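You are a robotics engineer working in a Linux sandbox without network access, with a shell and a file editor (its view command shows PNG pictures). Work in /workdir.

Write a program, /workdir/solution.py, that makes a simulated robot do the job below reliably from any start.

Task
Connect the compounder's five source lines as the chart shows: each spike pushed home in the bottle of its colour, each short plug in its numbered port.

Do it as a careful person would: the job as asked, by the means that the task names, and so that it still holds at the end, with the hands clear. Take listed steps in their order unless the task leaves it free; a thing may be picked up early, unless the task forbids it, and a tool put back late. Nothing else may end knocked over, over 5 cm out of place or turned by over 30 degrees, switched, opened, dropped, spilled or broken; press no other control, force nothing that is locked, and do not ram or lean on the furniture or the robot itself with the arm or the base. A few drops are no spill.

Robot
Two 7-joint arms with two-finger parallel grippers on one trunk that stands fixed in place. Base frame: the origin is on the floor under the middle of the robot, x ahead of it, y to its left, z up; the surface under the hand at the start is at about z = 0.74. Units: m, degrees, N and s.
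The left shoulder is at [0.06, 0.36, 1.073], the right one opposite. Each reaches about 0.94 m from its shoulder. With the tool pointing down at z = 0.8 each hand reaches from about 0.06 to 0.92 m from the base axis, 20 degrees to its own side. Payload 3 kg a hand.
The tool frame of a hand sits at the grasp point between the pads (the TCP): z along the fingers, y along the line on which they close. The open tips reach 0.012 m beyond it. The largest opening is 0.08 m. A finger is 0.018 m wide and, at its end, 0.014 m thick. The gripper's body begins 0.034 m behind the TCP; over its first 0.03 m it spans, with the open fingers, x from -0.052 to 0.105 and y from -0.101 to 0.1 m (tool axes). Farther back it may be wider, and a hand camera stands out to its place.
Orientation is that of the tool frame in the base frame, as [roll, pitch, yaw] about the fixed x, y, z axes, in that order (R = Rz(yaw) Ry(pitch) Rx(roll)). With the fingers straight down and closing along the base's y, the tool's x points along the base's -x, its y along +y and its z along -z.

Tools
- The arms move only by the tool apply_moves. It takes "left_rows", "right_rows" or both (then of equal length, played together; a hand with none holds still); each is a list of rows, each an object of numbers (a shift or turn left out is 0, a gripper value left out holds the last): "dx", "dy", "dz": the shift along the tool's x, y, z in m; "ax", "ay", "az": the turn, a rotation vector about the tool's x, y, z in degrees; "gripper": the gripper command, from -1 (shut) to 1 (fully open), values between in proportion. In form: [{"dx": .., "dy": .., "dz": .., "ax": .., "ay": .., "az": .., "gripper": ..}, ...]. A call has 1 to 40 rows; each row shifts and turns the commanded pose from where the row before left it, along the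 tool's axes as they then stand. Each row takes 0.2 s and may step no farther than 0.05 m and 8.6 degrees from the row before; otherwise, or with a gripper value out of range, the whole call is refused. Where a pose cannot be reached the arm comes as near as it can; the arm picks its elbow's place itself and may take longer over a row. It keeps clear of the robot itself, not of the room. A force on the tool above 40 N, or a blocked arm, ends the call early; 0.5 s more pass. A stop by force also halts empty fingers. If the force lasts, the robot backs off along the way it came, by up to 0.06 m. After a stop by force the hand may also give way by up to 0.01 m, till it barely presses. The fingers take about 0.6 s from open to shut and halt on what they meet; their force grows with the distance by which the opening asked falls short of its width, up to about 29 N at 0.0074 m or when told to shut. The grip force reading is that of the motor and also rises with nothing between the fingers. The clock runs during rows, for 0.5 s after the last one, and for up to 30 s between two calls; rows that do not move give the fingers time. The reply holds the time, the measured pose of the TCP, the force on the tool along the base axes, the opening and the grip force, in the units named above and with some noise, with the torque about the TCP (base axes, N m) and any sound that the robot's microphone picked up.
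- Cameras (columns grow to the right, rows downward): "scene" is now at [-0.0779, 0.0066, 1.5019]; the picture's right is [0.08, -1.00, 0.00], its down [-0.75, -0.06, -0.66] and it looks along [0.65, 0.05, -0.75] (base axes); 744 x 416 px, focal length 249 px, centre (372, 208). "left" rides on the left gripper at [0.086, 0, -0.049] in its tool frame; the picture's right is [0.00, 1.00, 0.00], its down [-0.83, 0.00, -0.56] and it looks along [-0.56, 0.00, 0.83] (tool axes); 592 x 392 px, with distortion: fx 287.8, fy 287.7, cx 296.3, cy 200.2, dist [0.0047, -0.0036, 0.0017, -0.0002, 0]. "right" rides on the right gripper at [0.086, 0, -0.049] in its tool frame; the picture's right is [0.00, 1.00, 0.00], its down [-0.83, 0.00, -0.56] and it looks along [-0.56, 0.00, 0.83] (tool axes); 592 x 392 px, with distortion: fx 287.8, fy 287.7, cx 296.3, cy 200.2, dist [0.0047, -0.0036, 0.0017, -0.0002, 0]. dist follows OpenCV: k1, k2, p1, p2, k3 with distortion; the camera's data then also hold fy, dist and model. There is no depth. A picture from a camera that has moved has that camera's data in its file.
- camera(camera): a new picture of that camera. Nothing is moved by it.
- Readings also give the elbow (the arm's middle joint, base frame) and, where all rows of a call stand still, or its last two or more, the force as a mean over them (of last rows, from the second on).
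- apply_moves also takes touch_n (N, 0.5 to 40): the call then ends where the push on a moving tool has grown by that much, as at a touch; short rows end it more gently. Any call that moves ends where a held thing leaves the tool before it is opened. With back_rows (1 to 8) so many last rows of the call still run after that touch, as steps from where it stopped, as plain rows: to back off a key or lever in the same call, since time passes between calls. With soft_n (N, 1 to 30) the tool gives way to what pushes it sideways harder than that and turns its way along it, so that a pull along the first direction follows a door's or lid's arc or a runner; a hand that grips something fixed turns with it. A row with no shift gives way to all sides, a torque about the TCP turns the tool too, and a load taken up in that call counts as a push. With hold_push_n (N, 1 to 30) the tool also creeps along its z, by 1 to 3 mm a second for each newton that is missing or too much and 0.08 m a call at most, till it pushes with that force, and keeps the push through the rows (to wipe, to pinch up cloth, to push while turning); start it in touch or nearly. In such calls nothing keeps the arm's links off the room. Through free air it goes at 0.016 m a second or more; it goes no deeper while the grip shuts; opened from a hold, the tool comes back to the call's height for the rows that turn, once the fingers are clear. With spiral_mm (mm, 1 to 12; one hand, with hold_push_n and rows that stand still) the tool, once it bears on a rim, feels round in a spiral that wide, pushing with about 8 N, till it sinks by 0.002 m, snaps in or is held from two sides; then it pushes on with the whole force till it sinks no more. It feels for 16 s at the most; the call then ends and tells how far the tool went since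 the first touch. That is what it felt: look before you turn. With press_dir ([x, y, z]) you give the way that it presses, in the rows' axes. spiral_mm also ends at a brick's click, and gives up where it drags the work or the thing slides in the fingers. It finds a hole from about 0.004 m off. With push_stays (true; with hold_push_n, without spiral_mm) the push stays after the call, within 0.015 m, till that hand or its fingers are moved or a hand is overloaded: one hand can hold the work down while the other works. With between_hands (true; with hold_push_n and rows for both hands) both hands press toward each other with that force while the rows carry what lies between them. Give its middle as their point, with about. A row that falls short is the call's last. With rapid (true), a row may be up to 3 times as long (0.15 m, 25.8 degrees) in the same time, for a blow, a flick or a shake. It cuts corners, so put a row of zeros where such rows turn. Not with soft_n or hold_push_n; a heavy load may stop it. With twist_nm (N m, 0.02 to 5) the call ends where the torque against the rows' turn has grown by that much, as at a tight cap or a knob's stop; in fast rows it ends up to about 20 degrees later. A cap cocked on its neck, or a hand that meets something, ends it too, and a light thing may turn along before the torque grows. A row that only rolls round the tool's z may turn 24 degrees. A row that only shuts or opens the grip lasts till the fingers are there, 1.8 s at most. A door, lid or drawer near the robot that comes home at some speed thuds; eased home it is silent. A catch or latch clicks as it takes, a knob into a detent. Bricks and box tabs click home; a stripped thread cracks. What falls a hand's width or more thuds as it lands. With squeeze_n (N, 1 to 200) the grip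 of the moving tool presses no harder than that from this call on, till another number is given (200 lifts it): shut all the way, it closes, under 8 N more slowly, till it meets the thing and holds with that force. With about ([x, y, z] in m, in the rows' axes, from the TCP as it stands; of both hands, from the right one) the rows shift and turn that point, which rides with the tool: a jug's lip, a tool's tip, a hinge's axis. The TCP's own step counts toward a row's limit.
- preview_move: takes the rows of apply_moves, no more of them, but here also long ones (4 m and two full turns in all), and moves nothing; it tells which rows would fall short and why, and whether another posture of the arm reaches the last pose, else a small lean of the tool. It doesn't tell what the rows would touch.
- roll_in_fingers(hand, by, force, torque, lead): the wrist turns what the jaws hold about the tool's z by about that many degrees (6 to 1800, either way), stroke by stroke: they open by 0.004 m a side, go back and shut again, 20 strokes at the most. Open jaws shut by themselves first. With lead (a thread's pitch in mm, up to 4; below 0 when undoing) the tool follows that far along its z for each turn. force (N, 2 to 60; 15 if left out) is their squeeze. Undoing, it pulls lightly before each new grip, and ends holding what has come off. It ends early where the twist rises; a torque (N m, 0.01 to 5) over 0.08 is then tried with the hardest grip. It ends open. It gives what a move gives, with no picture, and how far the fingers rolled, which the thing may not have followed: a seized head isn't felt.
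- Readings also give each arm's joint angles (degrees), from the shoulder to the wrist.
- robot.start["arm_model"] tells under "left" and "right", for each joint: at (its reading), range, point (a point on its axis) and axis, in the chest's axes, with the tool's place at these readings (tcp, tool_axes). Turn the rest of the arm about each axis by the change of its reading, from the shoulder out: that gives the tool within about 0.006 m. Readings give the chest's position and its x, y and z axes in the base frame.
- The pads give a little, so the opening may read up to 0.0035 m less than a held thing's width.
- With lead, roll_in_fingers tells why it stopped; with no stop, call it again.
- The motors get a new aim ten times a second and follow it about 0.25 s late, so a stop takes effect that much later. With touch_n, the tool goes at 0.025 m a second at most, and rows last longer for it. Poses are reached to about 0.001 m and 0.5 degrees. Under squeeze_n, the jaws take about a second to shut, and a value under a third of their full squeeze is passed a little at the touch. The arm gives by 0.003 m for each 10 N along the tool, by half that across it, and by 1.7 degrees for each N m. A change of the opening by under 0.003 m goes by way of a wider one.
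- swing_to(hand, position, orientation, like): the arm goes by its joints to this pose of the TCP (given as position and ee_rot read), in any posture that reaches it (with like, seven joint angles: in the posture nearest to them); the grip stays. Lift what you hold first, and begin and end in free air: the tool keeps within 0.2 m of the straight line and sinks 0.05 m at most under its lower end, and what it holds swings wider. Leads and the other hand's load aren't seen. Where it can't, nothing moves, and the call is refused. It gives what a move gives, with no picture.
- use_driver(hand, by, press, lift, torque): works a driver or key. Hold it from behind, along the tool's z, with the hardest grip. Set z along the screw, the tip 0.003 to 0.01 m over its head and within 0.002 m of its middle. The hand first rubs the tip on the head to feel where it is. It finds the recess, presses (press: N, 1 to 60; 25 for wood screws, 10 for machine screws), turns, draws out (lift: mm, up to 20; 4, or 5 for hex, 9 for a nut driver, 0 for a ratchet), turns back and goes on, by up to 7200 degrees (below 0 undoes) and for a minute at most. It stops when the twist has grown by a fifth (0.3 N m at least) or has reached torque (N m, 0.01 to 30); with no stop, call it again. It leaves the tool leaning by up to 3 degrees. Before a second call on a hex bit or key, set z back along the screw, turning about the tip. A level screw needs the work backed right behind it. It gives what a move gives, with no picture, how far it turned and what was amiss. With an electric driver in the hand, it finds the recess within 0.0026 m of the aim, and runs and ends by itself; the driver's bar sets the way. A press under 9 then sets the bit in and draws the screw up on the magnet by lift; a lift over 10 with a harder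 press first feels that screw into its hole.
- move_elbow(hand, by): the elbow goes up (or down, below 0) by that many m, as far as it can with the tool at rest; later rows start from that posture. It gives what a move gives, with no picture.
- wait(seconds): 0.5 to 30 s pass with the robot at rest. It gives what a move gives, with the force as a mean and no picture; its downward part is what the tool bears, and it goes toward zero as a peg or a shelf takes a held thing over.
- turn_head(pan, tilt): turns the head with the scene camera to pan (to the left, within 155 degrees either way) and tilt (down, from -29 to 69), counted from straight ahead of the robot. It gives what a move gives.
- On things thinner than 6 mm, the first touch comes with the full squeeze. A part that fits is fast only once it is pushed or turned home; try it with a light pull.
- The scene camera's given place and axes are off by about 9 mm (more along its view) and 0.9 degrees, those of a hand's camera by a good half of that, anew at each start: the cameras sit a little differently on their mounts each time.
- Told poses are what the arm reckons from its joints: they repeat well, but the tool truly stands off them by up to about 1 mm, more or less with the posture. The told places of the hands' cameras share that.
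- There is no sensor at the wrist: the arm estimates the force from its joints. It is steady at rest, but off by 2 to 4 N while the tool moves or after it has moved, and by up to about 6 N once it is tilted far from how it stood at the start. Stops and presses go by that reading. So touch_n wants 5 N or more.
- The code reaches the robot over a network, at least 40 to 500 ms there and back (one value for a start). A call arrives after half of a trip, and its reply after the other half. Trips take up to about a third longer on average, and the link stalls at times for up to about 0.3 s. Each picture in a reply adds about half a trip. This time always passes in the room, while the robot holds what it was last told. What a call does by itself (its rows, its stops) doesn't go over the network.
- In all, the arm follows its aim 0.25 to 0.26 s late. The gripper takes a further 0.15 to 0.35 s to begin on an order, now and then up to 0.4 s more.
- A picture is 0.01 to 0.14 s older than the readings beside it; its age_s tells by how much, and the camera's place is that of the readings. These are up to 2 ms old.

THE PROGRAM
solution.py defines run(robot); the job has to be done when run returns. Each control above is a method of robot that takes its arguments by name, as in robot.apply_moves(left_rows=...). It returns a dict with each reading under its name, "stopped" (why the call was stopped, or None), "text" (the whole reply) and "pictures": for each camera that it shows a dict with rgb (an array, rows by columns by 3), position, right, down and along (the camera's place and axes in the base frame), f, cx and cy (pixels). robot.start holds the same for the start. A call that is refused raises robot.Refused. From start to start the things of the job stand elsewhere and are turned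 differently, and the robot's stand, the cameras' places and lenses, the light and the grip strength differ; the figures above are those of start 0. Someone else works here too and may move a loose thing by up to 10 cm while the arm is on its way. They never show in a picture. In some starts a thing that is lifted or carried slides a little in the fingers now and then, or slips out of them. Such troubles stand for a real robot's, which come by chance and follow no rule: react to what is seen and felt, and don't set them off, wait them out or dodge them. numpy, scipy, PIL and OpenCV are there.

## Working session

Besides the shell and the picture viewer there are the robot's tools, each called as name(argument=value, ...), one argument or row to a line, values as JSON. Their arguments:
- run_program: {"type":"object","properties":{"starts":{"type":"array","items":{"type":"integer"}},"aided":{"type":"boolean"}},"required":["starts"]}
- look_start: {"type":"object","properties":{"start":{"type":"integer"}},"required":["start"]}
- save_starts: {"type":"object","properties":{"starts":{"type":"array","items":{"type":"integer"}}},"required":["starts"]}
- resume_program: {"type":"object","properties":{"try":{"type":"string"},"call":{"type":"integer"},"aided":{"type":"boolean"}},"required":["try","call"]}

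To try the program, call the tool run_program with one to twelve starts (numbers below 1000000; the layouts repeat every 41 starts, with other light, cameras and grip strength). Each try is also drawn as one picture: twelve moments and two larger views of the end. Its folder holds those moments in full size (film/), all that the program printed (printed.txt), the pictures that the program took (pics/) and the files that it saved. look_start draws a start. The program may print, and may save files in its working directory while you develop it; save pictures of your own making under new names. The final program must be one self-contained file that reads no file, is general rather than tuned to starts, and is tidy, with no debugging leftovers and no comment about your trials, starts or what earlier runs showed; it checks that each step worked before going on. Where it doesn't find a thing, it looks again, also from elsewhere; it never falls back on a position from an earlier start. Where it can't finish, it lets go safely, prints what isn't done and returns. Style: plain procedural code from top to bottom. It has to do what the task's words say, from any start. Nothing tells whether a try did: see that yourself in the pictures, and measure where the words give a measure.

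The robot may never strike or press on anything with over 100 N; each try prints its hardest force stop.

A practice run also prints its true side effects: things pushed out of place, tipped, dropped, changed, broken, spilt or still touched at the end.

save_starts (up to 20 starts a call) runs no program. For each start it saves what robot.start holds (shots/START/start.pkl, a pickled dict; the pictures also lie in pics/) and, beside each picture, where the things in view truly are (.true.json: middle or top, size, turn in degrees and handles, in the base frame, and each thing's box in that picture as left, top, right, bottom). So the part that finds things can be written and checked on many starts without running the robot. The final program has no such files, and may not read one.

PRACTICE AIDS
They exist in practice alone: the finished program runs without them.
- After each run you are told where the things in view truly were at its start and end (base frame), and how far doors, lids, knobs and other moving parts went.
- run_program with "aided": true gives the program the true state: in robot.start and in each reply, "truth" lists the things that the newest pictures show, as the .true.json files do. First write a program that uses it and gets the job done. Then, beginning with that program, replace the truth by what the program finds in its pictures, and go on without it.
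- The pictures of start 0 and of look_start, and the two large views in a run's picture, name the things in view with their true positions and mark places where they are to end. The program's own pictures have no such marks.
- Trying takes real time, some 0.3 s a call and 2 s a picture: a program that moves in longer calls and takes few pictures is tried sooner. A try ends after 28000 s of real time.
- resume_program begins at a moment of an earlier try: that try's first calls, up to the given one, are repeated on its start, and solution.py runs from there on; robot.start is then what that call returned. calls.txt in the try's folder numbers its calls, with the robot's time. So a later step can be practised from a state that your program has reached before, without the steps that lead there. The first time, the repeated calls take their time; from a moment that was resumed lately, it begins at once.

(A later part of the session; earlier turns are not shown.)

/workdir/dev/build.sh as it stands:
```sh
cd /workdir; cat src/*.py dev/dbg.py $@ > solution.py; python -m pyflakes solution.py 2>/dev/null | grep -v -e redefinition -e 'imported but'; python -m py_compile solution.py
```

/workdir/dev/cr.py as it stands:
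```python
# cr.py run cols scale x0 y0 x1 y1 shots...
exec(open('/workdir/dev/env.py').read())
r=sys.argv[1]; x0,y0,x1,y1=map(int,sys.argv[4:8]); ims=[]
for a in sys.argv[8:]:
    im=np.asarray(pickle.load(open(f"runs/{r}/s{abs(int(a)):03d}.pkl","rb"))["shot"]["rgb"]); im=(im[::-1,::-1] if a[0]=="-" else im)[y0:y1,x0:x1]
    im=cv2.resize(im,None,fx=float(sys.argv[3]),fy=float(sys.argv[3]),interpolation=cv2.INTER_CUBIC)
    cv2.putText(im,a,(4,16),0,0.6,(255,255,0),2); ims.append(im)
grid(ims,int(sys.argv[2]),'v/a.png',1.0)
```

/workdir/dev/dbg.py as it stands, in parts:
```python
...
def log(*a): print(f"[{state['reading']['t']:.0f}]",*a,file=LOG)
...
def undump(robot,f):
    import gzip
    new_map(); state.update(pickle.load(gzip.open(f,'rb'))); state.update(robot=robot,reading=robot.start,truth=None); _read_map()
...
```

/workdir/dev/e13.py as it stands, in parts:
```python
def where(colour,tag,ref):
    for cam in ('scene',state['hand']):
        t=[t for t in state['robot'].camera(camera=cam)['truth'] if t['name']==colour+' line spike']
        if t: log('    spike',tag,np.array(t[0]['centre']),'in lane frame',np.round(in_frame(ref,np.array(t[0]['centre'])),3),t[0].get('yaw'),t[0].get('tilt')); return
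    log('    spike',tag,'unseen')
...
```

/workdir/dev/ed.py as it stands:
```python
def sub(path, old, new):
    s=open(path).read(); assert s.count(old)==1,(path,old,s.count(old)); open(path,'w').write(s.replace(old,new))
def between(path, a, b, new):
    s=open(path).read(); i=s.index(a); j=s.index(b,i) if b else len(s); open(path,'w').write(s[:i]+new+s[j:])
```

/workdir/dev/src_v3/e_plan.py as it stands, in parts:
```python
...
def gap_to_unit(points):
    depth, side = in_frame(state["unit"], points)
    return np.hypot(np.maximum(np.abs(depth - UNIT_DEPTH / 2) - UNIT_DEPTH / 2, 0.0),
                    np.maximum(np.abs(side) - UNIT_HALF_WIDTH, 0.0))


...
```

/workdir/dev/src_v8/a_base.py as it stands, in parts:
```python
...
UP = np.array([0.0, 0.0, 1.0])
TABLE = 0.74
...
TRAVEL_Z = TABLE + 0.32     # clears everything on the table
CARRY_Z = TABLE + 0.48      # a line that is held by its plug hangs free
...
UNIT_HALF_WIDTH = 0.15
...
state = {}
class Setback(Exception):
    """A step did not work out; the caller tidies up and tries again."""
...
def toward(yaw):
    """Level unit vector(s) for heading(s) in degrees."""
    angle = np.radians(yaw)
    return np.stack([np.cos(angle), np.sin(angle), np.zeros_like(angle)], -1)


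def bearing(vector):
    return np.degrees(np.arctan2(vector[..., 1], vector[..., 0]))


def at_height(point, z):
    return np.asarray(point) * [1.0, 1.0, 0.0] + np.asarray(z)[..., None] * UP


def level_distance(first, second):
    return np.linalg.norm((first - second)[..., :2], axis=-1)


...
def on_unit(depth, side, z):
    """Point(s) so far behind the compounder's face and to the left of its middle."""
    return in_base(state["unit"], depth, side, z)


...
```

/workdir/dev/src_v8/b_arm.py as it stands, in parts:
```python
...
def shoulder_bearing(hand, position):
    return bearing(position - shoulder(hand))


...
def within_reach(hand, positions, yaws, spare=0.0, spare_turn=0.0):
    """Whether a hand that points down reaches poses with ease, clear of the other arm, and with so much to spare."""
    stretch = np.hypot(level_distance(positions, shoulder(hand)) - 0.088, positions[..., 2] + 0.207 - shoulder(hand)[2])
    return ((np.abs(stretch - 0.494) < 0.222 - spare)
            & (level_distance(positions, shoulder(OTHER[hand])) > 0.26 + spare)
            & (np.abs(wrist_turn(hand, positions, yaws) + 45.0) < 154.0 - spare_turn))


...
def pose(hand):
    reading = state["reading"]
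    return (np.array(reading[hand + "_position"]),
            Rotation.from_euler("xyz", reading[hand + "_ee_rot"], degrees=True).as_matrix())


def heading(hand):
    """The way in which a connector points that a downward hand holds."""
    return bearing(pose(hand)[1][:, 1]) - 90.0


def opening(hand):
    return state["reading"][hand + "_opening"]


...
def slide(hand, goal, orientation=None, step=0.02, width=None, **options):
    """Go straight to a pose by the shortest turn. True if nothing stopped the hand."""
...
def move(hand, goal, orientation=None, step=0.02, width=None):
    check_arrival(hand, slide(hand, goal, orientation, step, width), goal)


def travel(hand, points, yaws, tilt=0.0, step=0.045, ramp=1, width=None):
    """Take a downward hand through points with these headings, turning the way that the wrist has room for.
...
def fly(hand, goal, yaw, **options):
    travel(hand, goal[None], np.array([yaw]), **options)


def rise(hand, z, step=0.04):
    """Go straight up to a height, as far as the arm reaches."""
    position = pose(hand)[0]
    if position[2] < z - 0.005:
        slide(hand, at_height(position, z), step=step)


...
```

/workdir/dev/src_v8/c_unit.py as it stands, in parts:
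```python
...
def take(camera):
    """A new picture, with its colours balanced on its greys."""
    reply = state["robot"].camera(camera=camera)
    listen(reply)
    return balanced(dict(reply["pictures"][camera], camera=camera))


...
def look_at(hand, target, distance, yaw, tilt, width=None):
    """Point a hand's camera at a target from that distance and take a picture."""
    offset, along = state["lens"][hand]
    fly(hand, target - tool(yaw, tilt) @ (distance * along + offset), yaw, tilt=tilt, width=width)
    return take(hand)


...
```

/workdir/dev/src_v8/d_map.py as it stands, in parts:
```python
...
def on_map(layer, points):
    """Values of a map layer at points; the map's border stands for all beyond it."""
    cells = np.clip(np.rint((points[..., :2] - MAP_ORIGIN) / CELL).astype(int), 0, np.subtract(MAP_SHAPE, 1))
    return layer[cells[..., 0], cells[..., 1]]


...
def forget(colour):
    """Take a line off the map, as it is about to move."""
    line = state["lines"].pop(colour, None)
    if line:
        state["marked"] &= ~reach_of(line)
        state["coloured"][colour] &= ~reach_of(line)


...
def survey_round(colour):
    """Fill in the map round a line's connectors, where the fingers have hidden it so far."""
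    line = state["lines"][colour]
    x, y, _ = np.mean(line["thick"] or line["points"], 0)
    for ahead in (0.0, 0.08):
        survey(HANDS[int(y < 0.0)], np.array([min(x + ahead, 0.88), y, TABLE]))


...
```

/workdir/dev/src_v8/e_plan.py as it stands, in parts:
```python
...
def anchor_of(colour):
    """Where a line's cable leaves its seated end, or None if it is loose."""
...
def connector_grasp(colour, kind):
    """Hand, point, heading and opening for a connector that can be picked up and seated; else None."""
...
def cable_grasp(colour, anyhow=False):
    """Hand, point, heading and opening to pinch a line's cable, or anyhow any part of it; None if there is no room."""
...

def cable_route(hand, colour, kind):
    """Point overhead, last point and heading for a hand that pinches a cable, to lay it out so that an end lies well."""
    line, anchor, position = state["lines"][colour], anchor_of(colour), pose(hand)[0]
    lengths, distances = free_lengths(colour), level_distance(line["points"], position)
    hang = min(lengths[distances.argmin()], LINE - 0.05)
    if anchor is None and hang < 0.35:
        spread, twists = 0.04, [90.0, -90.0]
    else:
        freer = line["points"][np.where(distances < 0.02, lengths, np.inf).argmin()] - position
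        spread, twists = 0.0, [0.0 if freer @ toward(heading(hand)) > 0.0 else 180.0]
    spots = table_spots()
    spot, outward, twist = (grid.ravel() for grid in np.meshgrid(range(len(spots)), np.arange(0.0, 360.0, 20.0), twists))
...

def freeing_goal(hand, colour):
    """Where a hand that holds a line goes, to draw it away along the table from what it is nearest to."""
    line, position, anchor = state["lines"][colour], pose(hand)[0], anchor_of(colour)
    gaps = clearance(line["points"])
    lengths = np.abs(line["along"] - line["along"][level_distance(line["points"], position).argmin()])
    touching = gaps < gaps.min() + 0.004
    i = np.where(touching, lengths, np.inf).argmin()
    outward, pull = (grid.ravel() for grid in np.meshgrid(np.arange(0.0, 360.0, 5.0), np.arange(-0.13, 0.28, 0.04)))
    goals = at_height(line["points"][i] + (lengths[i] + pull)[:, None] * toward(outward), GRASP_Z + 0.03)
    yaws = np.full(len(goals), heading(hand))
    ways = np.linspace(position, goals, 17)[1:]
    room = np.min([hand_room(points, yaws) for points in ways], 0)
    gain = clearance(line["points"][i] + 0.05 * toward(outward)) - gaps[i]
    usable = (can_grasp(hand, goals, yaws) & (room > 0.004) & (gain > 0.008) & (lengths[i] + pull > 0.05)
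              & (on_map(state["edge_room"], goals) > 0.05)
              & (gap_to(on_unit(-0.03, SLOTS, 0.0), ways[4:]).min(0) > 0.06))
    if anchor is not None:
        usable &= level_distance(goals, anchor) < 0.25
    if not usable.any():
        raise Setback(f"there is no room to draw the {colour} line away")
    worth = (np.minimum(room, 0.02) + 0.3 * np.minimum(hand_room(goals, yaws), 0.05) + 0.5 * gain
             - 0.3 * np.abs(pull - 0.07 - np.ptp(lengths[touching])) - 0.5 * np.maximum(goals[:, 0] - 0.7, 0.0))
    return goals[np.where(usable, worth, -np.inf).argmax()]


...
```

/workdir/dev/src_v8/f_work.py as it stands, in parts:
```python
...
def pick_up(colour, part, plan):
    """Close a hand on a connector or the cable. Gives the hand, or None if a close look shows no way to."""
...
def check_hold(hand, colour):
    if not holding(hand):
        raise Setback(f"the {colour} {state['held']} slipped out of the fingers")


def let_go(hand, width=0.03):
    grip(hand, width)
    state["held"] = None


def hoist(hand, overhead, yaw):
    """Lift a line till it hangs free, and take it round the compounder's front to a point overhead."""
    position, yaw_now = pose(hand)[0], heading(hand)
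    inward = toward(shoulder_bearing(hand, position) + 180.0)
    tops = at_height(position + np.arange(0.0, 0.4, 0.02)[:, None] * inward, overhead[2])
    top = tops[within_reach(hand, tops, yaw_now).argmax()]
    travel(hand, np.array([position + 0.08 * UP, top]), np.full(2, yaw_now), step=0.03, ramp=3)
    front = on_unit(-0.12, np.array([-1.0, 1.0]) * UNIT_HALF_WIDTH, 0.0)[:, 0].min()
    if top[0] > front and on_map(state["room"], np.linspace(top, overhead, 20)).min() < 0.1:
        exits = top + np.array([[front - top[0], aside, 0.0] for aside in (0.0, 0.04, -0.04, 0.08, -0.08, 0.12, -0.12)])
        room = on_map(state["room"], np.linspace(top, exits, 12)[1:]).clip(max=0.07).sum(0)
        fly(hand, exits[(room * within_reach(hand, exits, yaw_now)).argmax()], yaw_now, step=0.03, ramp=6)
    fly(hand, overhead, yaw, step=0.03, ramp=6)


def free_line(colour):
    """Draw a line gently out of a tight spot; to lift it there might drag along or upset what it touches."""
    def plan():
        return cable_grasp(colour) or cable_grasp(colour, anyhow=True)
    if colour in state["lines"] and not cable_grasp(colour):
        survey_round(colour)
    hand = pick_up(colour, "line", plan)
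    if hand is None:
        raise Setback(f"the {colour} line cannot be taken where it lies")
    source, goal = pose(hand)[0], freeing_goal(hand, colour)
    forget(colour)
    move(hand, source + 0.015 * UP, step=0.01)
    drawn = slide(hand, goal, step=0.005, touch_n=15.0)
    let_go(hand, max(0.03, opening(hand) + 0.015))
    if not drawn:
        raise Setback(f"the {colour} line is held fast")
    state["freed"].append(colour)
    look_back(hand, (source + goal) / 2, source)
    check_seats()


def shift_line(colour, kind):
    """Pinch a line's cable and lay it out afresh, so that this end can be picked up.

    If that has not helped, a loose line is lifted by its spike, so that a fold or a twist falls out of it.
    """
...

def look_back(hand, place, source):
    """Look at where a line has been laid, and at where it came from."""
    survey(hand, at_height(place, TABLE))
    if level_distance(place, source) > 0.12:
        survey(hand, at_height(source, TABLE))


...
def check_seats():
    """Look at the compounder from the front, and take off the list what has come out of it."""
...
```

```bash
cd /workdir; grep -v shot runs/054_start26/log.txt | cut -c1-200; python dev/cr.py 054_start26 3 1.6 130 60 450 300 1 2 6 10 14 18 22 24 25
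```

```text
[110] round [ 0.6014 -0.1663  0.7709] [2.4, -2.1, 1.5] 0.0029 None ([0.778, -0.099, 0.747], -123.0, 90)
[118] up [ 0.5915 -0.0738  0.8822] [2.1, -1.0, -1.5] 0.0029 None ([0.778, -0.099, 0.747], -123.0, 90)
[122] pull [ 0.5916 -0.0758  0.8884] [1.5, -0.3, -7.0] 0.0029 None ([0.778, -0.099, 0.747], -123.0, 90)
[125] pull [ 0.5915 -0.0782  0.8942] [1.4, 1.7, -9.2] 0.0029 None ([0.778, -0.099, 0.747], -123.0, 90)
[129] pull [ 0.5908 -0.0805  0.899 ] [2.6, 3.6, -14.1] 0.0029 None ([0.778, -0.099, 0.747], -123.0, 90)
[133] pull [ 0.59   -0.0824  0.9039] [2.2, 4.1, -20.3] 0.0029 None ([0.778, -0.099, 0.747], -123.0, 90)
[137] pull [ 0.5911 -0.0846  0.9104] [3.0, 4.7, -21.9] 0.0029 None ([0.778, -0.099, 0.747], -124.0, 90)
[141] pull [ 0.5905 -0.0874  0.9182] [2.4, 4.9, -21.1] 0.0029 None ([0.775, -0.099, 0.747], -126.0, 90)
[144] pull [ 0.5918 -0.09    0.927 ] [4.4, 4.4, -18.3] 0.0029 None ([0.769, -0.093, 0.747], -130.0, 90)
[148] pull [ 0.5918 -0.0923  0.9311] [4.3, 6.4, -25.6] 0.0029 None ([0.767, -0.09, 0.747], -130.0, 90)
[152] pull [ 0.5918 -0.096   0.9415] [3.9, 6.4, -20.5] 0.0029 None ([0.76, -0.079, 0.748], -131.0, 90)
[156] pull [ 0.5919 -0.0981  0.9466] [4.3, 6.3, -22.7] 0.0029 None ([0.759, -0.074, 0.748], -130.0, 90)
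[160] pull [ 0.5932 -0.101   0.9657] [2.7, 3.6, -14.3] 0.0029 None ([0.749, -0.055, 0.748], -121.0, 91)
[164] pull [ 0.5932 -0.1029  0.9688] [3.2, 6.3, -22.4] 0.0029 None ([0.748, -0.054, 0.748], -121.0, 92)
[167] pull [ 0.5933 -0.105   0.978 ] [3.0, 5.0, -20.1] 0.0029 None ([0.741, -0.047, 0.749], -117.0, 94)
[171] pull [ 0.5935 -0.1077  0.9839] [4.5, 5.5, -22.9] 0.0029 None ([0.737, -0.044, 0.751], -115.0, 97)
[175] pull [ 0.594  -0.11    0.9929] [3.0, 5.2, -19.5] 0.0029 None ([0.728, -0.039, 0.754], -113.0, 105)
[178] pull [ 0.5941 -0.1127  0.9986] [3.0, 6.2, -24.1] 0.0029 None ([0.723, -0.037, 0.754], -111.0, 106)
[182] pull [ 0.5938 -0.1155  1.0053] [1.7, 6.7, -23.2] 0.0029 None ([0.717, -0.038, 0.752], -114.0, 101)
[186] pull [ 0.5936 -0.1189  1.0158] [1.3, 4.5, -20.2] 0.0029 None ([0.7, -0.038, 0.76], -123.0, 121)
[190] pull [ 0.5941 -0.1207  1.0209] [2.1, 7.3, -24.1] 0.0029 None ([0.697, -0.04, 0.757], -124.0, 113)
[194] pull [ 0.594  -0.1235  1.0274] [2.9, 6.3, -25.5] 0.0029 None ([0.701, -0.038, 0.748], -121.0, 89)
[197] pull [ 0.595  -0.1265  1.0395] [2.4, 7.1, -16.5] 0.0029 ([0.652, 0.128, 0.777], -79.0, 3) ([0.699, 0.008, 0.747], -89.0, 90)
[201] pull [ 0.5948 -0.1288  1.0456] [1.9, 6.7, -18.9] 0.0029 ([0.652, 0.128, 0.777], -79.0, 3) ([0.694, 0.006, 0.747], -91.0, 90)
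[206] back [ 0.5937 -0.114   1.    ] [1.8, -0.6, 1.3] 0.0029 None ([0.693, 0.006, 0.747], -91.0, 90)
[221] end [ 0.5503 -0.0335  1.0544] [2.4, -2.6, -0.3] 0.0796 None None
```

View /workdir/v/a.png

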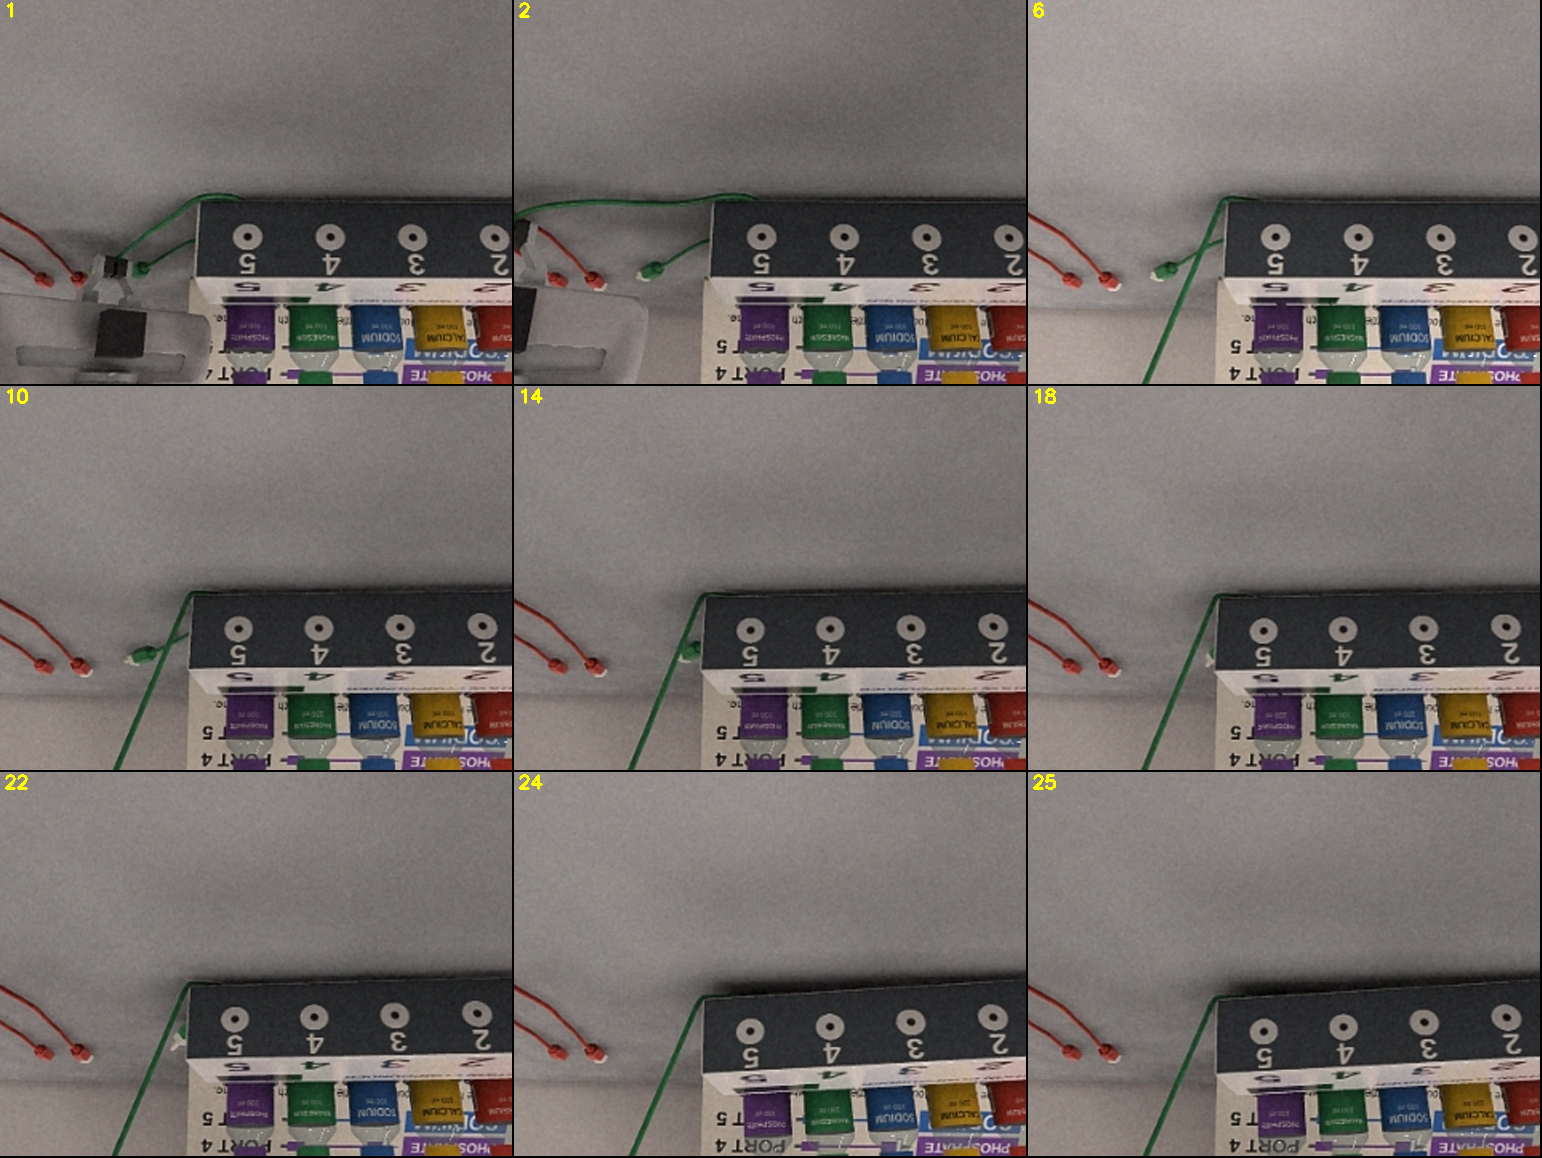

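```bash
cd /workdir; cat > dev/e34.py <<'EOF'
def tell(tag,hand,cam='left'):
    take(cam); T={t['name']:t for t in state['truth']}
    g=lambda n:(T[n]['centre'],T[n].get('yaw'),T[n].get('tilt')) if n in T else None
    log(tag,pose(hand)[0],state['reading'][hand+'_force'],opening(hand),g('phosphate bottle'),g('green line spike'))
    return np.linalg.norm(state['reading'][hand+'_force'])
def run(robot):
    undump(robot,'/workdir/runs/042_start26/d0098held.pkz'); colour='green'; hand='right'
    source = pose(hand)[0]
    move(hand, source + 0.01 * UP, step=0.01)
    out=toward(state['unit'][2]-90); e=on_unit(0.005,-0.15,TABLE); r=level_distance(source,e)
    rise('left',TRAVEL_Z)
    look_at('left',on_unit(0.0,-0.1,TABLE+0.03),0.33,state['unit'][2],35.0)
    slide(hand,e+(r-0.01)*out+0.03*UP,step=0.01); tell('round',hand)
    for a in (30,45,60,78):
        d=np.cos(np.radians(a))*out+np.sin(np.radians(a))*UP
        slide(hand,e+(r-0.01)*d+0.01*UP,step=0.01)
    tell('up',hand)
    for i in range(11):
        ok=slide(hand,pose(hand)[0]+0.03*d,step=0.003)
        if tell('pull',hand)>35 or not ok: break
    tell('end',hand,'scene')
EOF
sh dev/build.sh dev/e34.py
```

```text
(no output)
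```

resume_program(
  try="042_start26",
  call=50,
  aided=true,
)

```text
start 26: the program ran to its end; ended at 159 s after 33 calls; force stops 0; side effects: sl green line is still touched; picture: runs/055_start26/film.png
truly, at the start (base frame, m): red source line middle [0.704, -0.196, 0.743]; red line spike middle [0.831, -0.162, 0.747], turned -85.0 degrees; red line plug middle [0.833, -0.206, 0.746], turned -85.0 degrees; yellow source line middle [0.519, 0.471, 0.743]; yellow line spike middle [0.65, 0.481, 0.747], turned -95.0 degrees; yellow line plug middle [0.643, 0.438, 0.746], turned -95.0 degrees; blue source line middle [0.628, -0.273, 0.743]; blue line spike middle [0.759, -0.275, 0.747], turned -101.0 degrees; blue line plug middle [0.748, -0.318, 0.746], turned -101.0 degrees; green source line middle [0.657, -0.047, 0.743]; green line spike middle [0.778, -0.099, 0.747], turned -123.0 degrees; green line plug middle [0.751, -0.135, 0.746], turned -123.0 degrees; purple source line middle [0.573, 0.381, 0.743]; purple line spike middle [0.704, 0.374, 0.747], turned -103.0 degrees; purple line plug middle [0.691, 0.331, 0.746], turned -103.0 degrees; potassium bottle middle [0.672, 0.249, 0.814], turned -83.0 degrees
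truly, at the end (base frame, m): red source line middle [0.704, -0.196, 0.743]; red line spike middle [0.831, -0.162, 0.747], turned -85.0 degrees; red line plug middle [0.833, -0.206, 0.746], turned -85.0 degrees; yellow source line middle [0.519, 0.471, 0.743]; yellow line spike middle [0.65, 0.481, 0.747], turned -95.0 degrees; yellow line plug middle [0.643, 0.438, 0.746], turned -95.0 degrees; blue source line middle [0.628, -0.273, 0.743]; blue line spike middle [0.759, -0.275, 0.747], turned -101.0 degrees; blue line plug middle [0.748, -0.318, 0.746], turned -101.0 degrees; green source line middle [0.576, -0.117, 1.03]; green line spike middle [0.601, -0.122, 0.819], turned -73.0 degrees; green line plug middle [0.638, -0.153, 1.201], turned -124.0 degrees; purple source line middle [0.573, 0.381, 0.743]; purple line spike middle [0.704, 0.374, 0.747], turned -103.0 degrees; nutrition compounder middle [0.645, 0.133, 0.771], turned -82.0 degrees; phosphate bottle middle [0.704, 0.027, 0.814], turned -84.0 degrees
```

```bash
cd /workdir; grep -v shot runs/055_start26/log.txt | cut -c1-200; python dev/cr.py 055_start26 3 1.6 130 60 450 300 3 5 7 8 9 10 11 12 13
```

```text
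[110] round [ 0.6021 -0.1652  0.7696] [1.9, -2.4, 1.5] 0.0029 ([0.698, 0.022, 0.815], -83.0, 0) ([0.778, -0.099, 0.747], -123.0, 90)
[118] up [ 0.5888 -0.0554  0.8873] [0.2, -1.0, 0.8] 0.0029 ([0.698, 0.022, 0.815], -83.0, 0) ([0.778, -0.099, 0.747], -123.0, 90)
[122] pull [ 0.587  -0.0616  0.908 ] [3.3, 1.5, -20.8] 0.0029 ([0.699, 0.022, 0.815], -83.0, 0) ([0.777, -0.099, 0.747], -124.0, 90)
[126] pull [ 0.589  -0.0684  0.9441] [2.7, 2.6, -22.2] 0.0029 ([0.703, 0.023, 0.815], -82.0, 0) ([0.755, -0.075, 0.748], -129.0, 90)
[129] pull [ 0.5897 -0.0745  0.9748] [2.2, 2.1, -20.7] 0.0029 ([0.705, 0.023, 0.815], -82.0, 0) ([0.738, -0.048, 0.751], -121.0, 96)
[133] pull [ 0.5909 -0.0808  1.0023] [2.3, 2.4, -25.4] 0.0029 ([0.705, 0.023, 0.815], -82.0, 0) ([0.714, -0.038, 0.753], -136.0, 103)
[136] pull [ 0.592  -0.0879  1.0317] [3.5, 2.0, -23.2] 0.0029 ([0.706, 0.023, 0.816], -82.0, 0) ([0.68, -0.041, 0.755], -157.0, 109)
[140] pull [ 0.5927 -0.0931  1.0603] [2.0, 3.6, -24.0] 0.0029 ([0.708, 0.025, 0.82], -81.0, 1) ([0.647, -0.05, 0.748], -151.0, 90)
[144] pull [ 0.5934 -0.0993  1.0908] [2.9, 2.6, -22.1] 0.0029 ([0.709, 0.026, 0.825], -81.0, 3) ([0.649, -0.002, 0.747], -95.0, 90)
[147] pull [ 0.595  -0.1071  1.1221] [1.2, 2.3, -8.4] 0.0029 ([0.709, 0.026, 0.825], -82.0, 3) ([0.642, -0.001, 0.747], -49.0, 89)
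[151] pull [ 0.5958 -0.1128  1.1527] [1.6, -0.9, 0.1] 0.0029 ([0.704, 0.027, 0.814], -84.0, 0) ([0.459, -0.232, 0.81], -20.0, 76)
[154] pull [ 0.5964 -0.1194  1.18  ] [1.5, -0.8, 0.0] 0.0029 ([0.704, 0.027, 0.814], -84.0, 0) ([0.581, -0.128, 0.79], -68.0, 58)
[158] pull [ 0.5975 -0.1262  1.2093] [1.3, -2.6, 0.3] 0.0029 ([0.704, 0.027, 0.814], -84.0, 0) ([0.6, -0.121, 0.819], -73.0, 58)
[158] end [ 0.5975 -0.1262  1.2093] [1.3, -2.6, 0.3] 0.0029 ([0.704, 0.027, 0.814], -84.0, 0) ([0.6, -0.122, 0.819], -73.0, 58)
```

View /workdir/v/a.png

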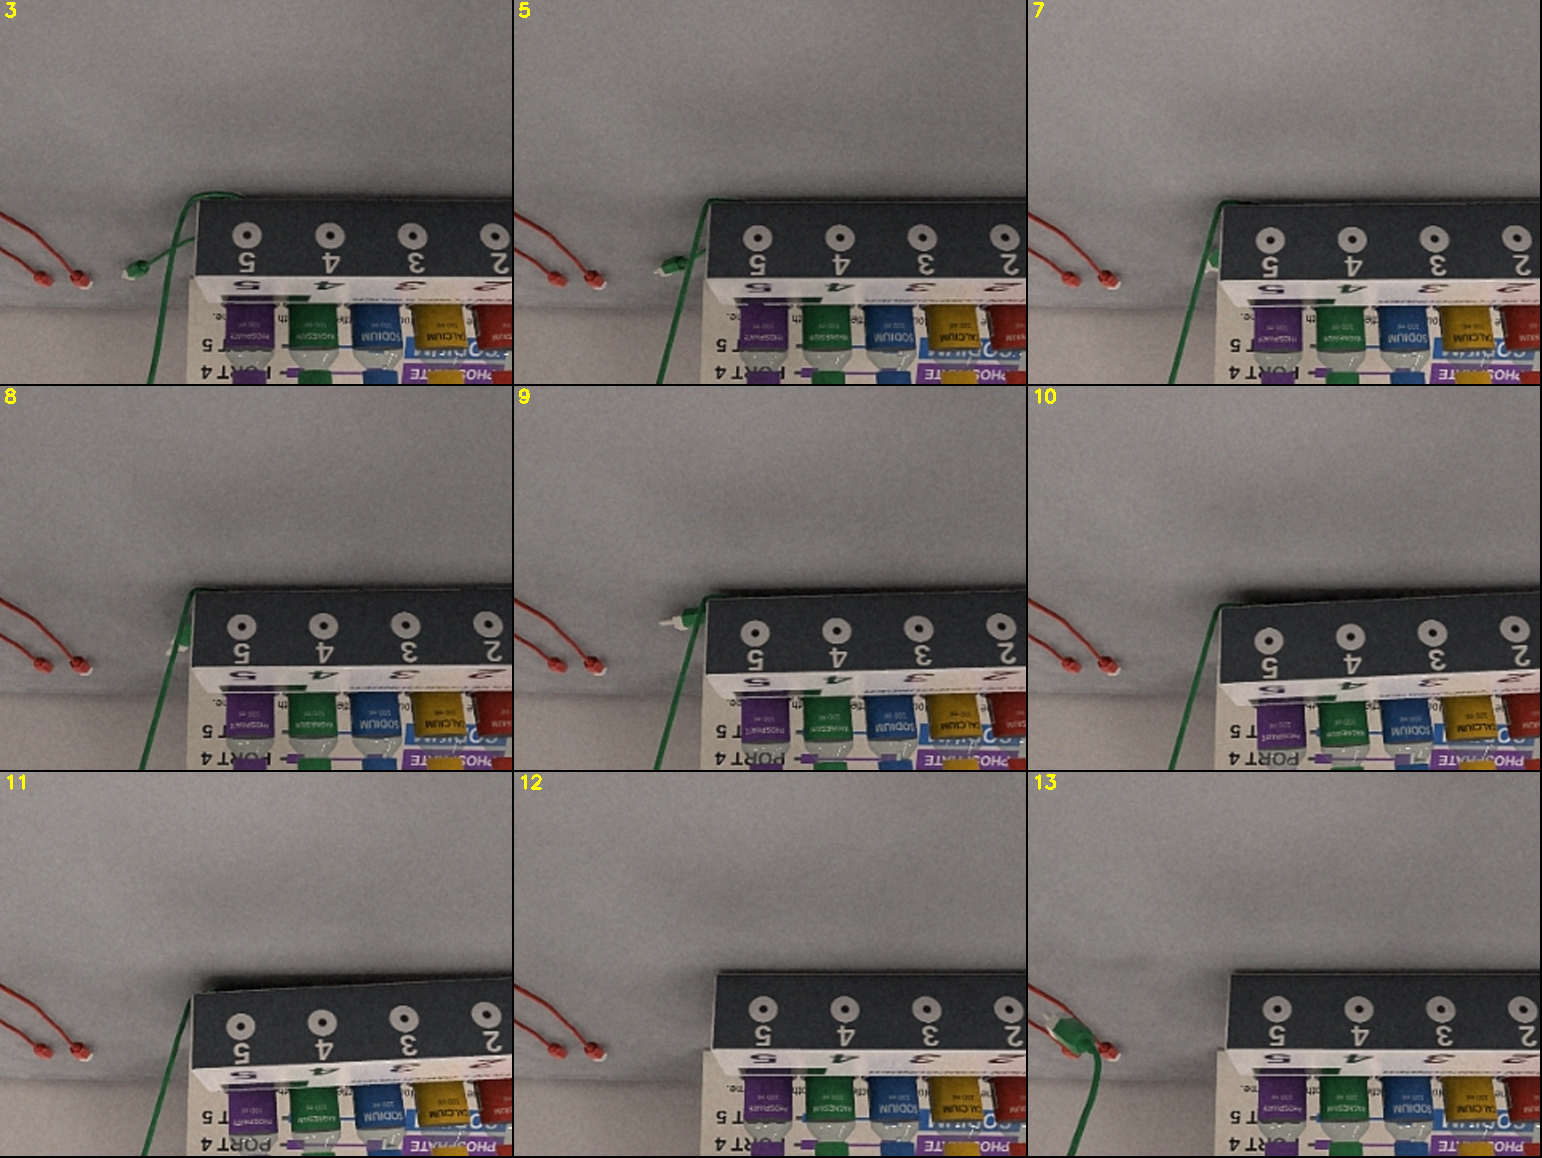

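```bash
cd /workdir; cat > /tmp/p.py <<'EOF'
exec(open('/workdir/dev/ed.py').read())
sub('src/e_plan.py','''def cable_route(hand, colour, kind):
    """Point overhead, last point and heading for a hand that pinches a cable, to lay it out so that an end lies well."""
    line, anchor, position = state["lines"][colour], anchor_of(colour), pose(hand)[0]
''','''def cable_route(hand, colour, kind, position):
    """Point overhead, last point and heading for a hand that has pinched a cable at a position, to lay an end well."""
    line, anchor = state["lines"][colour], anchor_of(colour)
''')
sub('src/e_plan.py','''def freeing_goal(hand, colour):
    """Where a hand that holds a line goes, to draw it away along the table from what it is nearest to."""
''','''def freeing_goal(hand, colour):
    """Where a line touches what it is nearest to, and where the hand that holds it goes to draw it away from that."""
''')
sub('src/e_plan.py','''    return goals[np.where(usable, worth, -np.inf).argmax()]
''','''    return line["points"][i], goals[np.where(usable, worth, -np.inf).argmax()]
''')
between('src/f_work.py','def hoist(','def look_back(','''def hoist(hand, overhead, yaw):
    """Lift a line till it hangs free, and carry it to a point overhead."""
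    position, yaw_now = pose(hand)[0], heading(hand)
    inward = toward(shoulder_bearing(hand, position) + 180.0)
    tops = at_height(position + np.arange(0.0, 0.4, 0.02)[:, None] * inward, overhead[2])
    top = tops[within_reach(hand, tops, yaw_now).argmax()]
    travel(hand, np.array([position + 0.08 * UP, top]), np.full(2, yaw_now), step=0.03, ramp=3)
    carry(hand, overhead, yaw)


def carry(hand, overhead, yaw):
    """Take a hanging line round the compounder's front to a point overhead."""
    top, yaw_now = pose(hand)[0], heading(hand)
    front = on_unit(-0.12, np.array([-1.0, 1.0]) * UNIT_HALF_WIDTH, 0.0)[:, 0].min()
    if top[0] > front and on_map(state["room"], np.linspace(top, overhead, 20)).min() < 0.1:
        exits = top + np.array([[front - top[0], aside, 0.0] for aside in (0.0, 0.04, -0.04, 0.08, -0.08, 0.12, -0.12)])
        room = on_map(state["room"], np.linspace(top, exits, 12)[1:]).clip(max=0.07).sum(0)
        fly(hand, exits[(room * within_reach(hand, exits, yaw_now)).argmax()], yaw_now, step=0.03, ramp=6)
    fly(hand, overhead, yaw, step=0.03, ramp=6)


def lay_down(hand, colour, overhead, finish, yaw):
    """Lower a line from a point overhead while drawing it along the table, and let go of it."""
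    check_hold(hand, colour)
    route = np.array([overhead - 0.075 * UP, finish + 0.024 * UP, finish])
    travel(hand, route, np.full(3, yaw), step=0.02, ramp=3)
    let_go(hand)


def pull_from_under(hand, outlet):
    """Slowly pull a taut cable up where it comes out from under the compounder, which takes the weight off it."""
    foot, yaw = at_height(outlet, TABLE), heading(hand)
    span, outward = level_distance(pose(hand)[0], foot), toward(bearing(pose(hand)[0] - foot))
    arc = np.array([foot + 0.68 * span * outward + max(0.68 * span, 0.11) * UP,
                    foot + 0.2 * span * outward + max(0.93 * span, 0.13) * UP])
    travel(hand, arc, np.full(2, yaw), step=0.008)
    fly(hand, at_height(foot + 0.09 * outward, CARRY_Z), yaw, step=0.003)


def free_line(colour):
    """Draw a line gently out of a tight spot; to lift it there at speed might drag along or upset what it touches."""
    def plan():
        return cable_grasp(colour) or cable_grasp(colour, anyhow=True)
    if colour in state["lines"] and not cable_grasp(colour):
        survey_round(colour)
    hand = pick_up(colour, "line", plan)
    if hand is None:
        raise Setback(f"the {colour} line cannot be taken where it lies")
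    source = pose(hand)[0]
    contact, goal = freeing_goal(hand, colour)
    move(hand, source + 0.015 * UP, step=0.01)
    if slide(hand, goal, step=0.005, touch_n=15.0):
        forget(colour)
        let_go(hand, max(0.03, opening(hand) + 0.015))
        look_back(hand, (source + goal) / 2, source)
    elif anchor_of(colour) is None and gap_to_unit(contact) < 0.012:
        overhead, finish, yaw = cable_route(hand, colour, "plug", source)
        forget(colour)
        pull_from_under(hand, contact)
        carry(hand, overhead, yaw)
        lay_down(hand, colour, overhead, finish, yaw)
        look_back(hand, (overhead + finish) / 2, source)
    else:
        forget(colour)
        let_go(hand, max(0.03, opening(hand) + 0.015))
        raise Setback(f"the {colour} line is held fast")
    state["freed"].append(colour)
    check_seats()


def shift_line(colour, kind):
    """Pinch a line's cable and lay it out afresh, so that this end can be picked up.

    If that has not helped, a loose line is lifted by its spike, so that a fold or a twist falls out of it.
    """
    by_spike = anchor_of(colour) is None and len(state["shifted"][colour, kind]) % 2
    hand = by_spike and pick_up(colour, "spike", lambda: connector_grasp(colour, "spike"))
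    hand = hand or pick_up(colour, "cable", lambda: cable_grasp(colour))
    if hand is None:
        raise Setback(f"the {colour} cable cannot be pinched where it lies")
    source = pose(hand)[0]
    overhead, finish, yaw = cable_route(hand, colour, kind, source)
    forget(colour)
    if anchor_of(colour) is None:
        hoist(hand, overhead, yaw)
    else:
        lifted = source + 0.08 * UP + 0.03 * toward(bearing(anchor_of(colour) - source))
        travel(hand, np.array([lifted, overhead]), np.array([heading(hand), yaw]), step=0.02, ramp=4)
    lay_down(hand, colour, overhead, finish, yaw)
    look_back(hand, (overhead + finish) / 2, source)


''')
EOF
cat dev/ed.py; python /tmp/p.py; grep -n "def look_back" src/f_work.py; grep -n -B3 -A3 "s047\|shot 47" runs/046_start34/log.txt | head -20; grep -n " 47[0-9]\.\| 48[0-9]\." runs/046_start34/calls.txt | head -20; head -3 runs/046_start34/calls.txt
```

```text
def sub(path, old, new):
    s=open(path).read(); assert s.count(old)==1,(path,old,s.count(old)); open(path,'w').write(s.replace(old,new))
def between(path, a, b, new):
    s=open(path).read(); i=s.index(a); j=s.index(b,i) if b else len(s); open(path,'w').write(s[:i]+new+s[j:])
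158:def look_back(hand, place, source):
107-[480] work_on green plug
108-[480] free_line green
109-[480] survey_round green
110:[483]    shot 47 right
111-[485]    shot 48 right
112-[492]    elbow right [ -35.   44.   65.  101.  -44.   65. -105.] 2
113-[498]    shot 49 right
212:212 470.3 s apply_moves
213:213 471.7 s apply_moves
214:214 473.0 s apply_moves
215:215 474.6 s apply_moves
216:216 476.4 s apply_moves
217:217 476.7 s camera
218:218 479.8 s apply_moves
219:219 480.0 s camera
220:220 482.8 s apply_moves
221:221 483.1 s camera
222:222 485.2 s apply_moves
223:223 485.5 s camera
1 4.0 s apply_moves
2 7.0 s apply_moves
3 7.3 s camera
```

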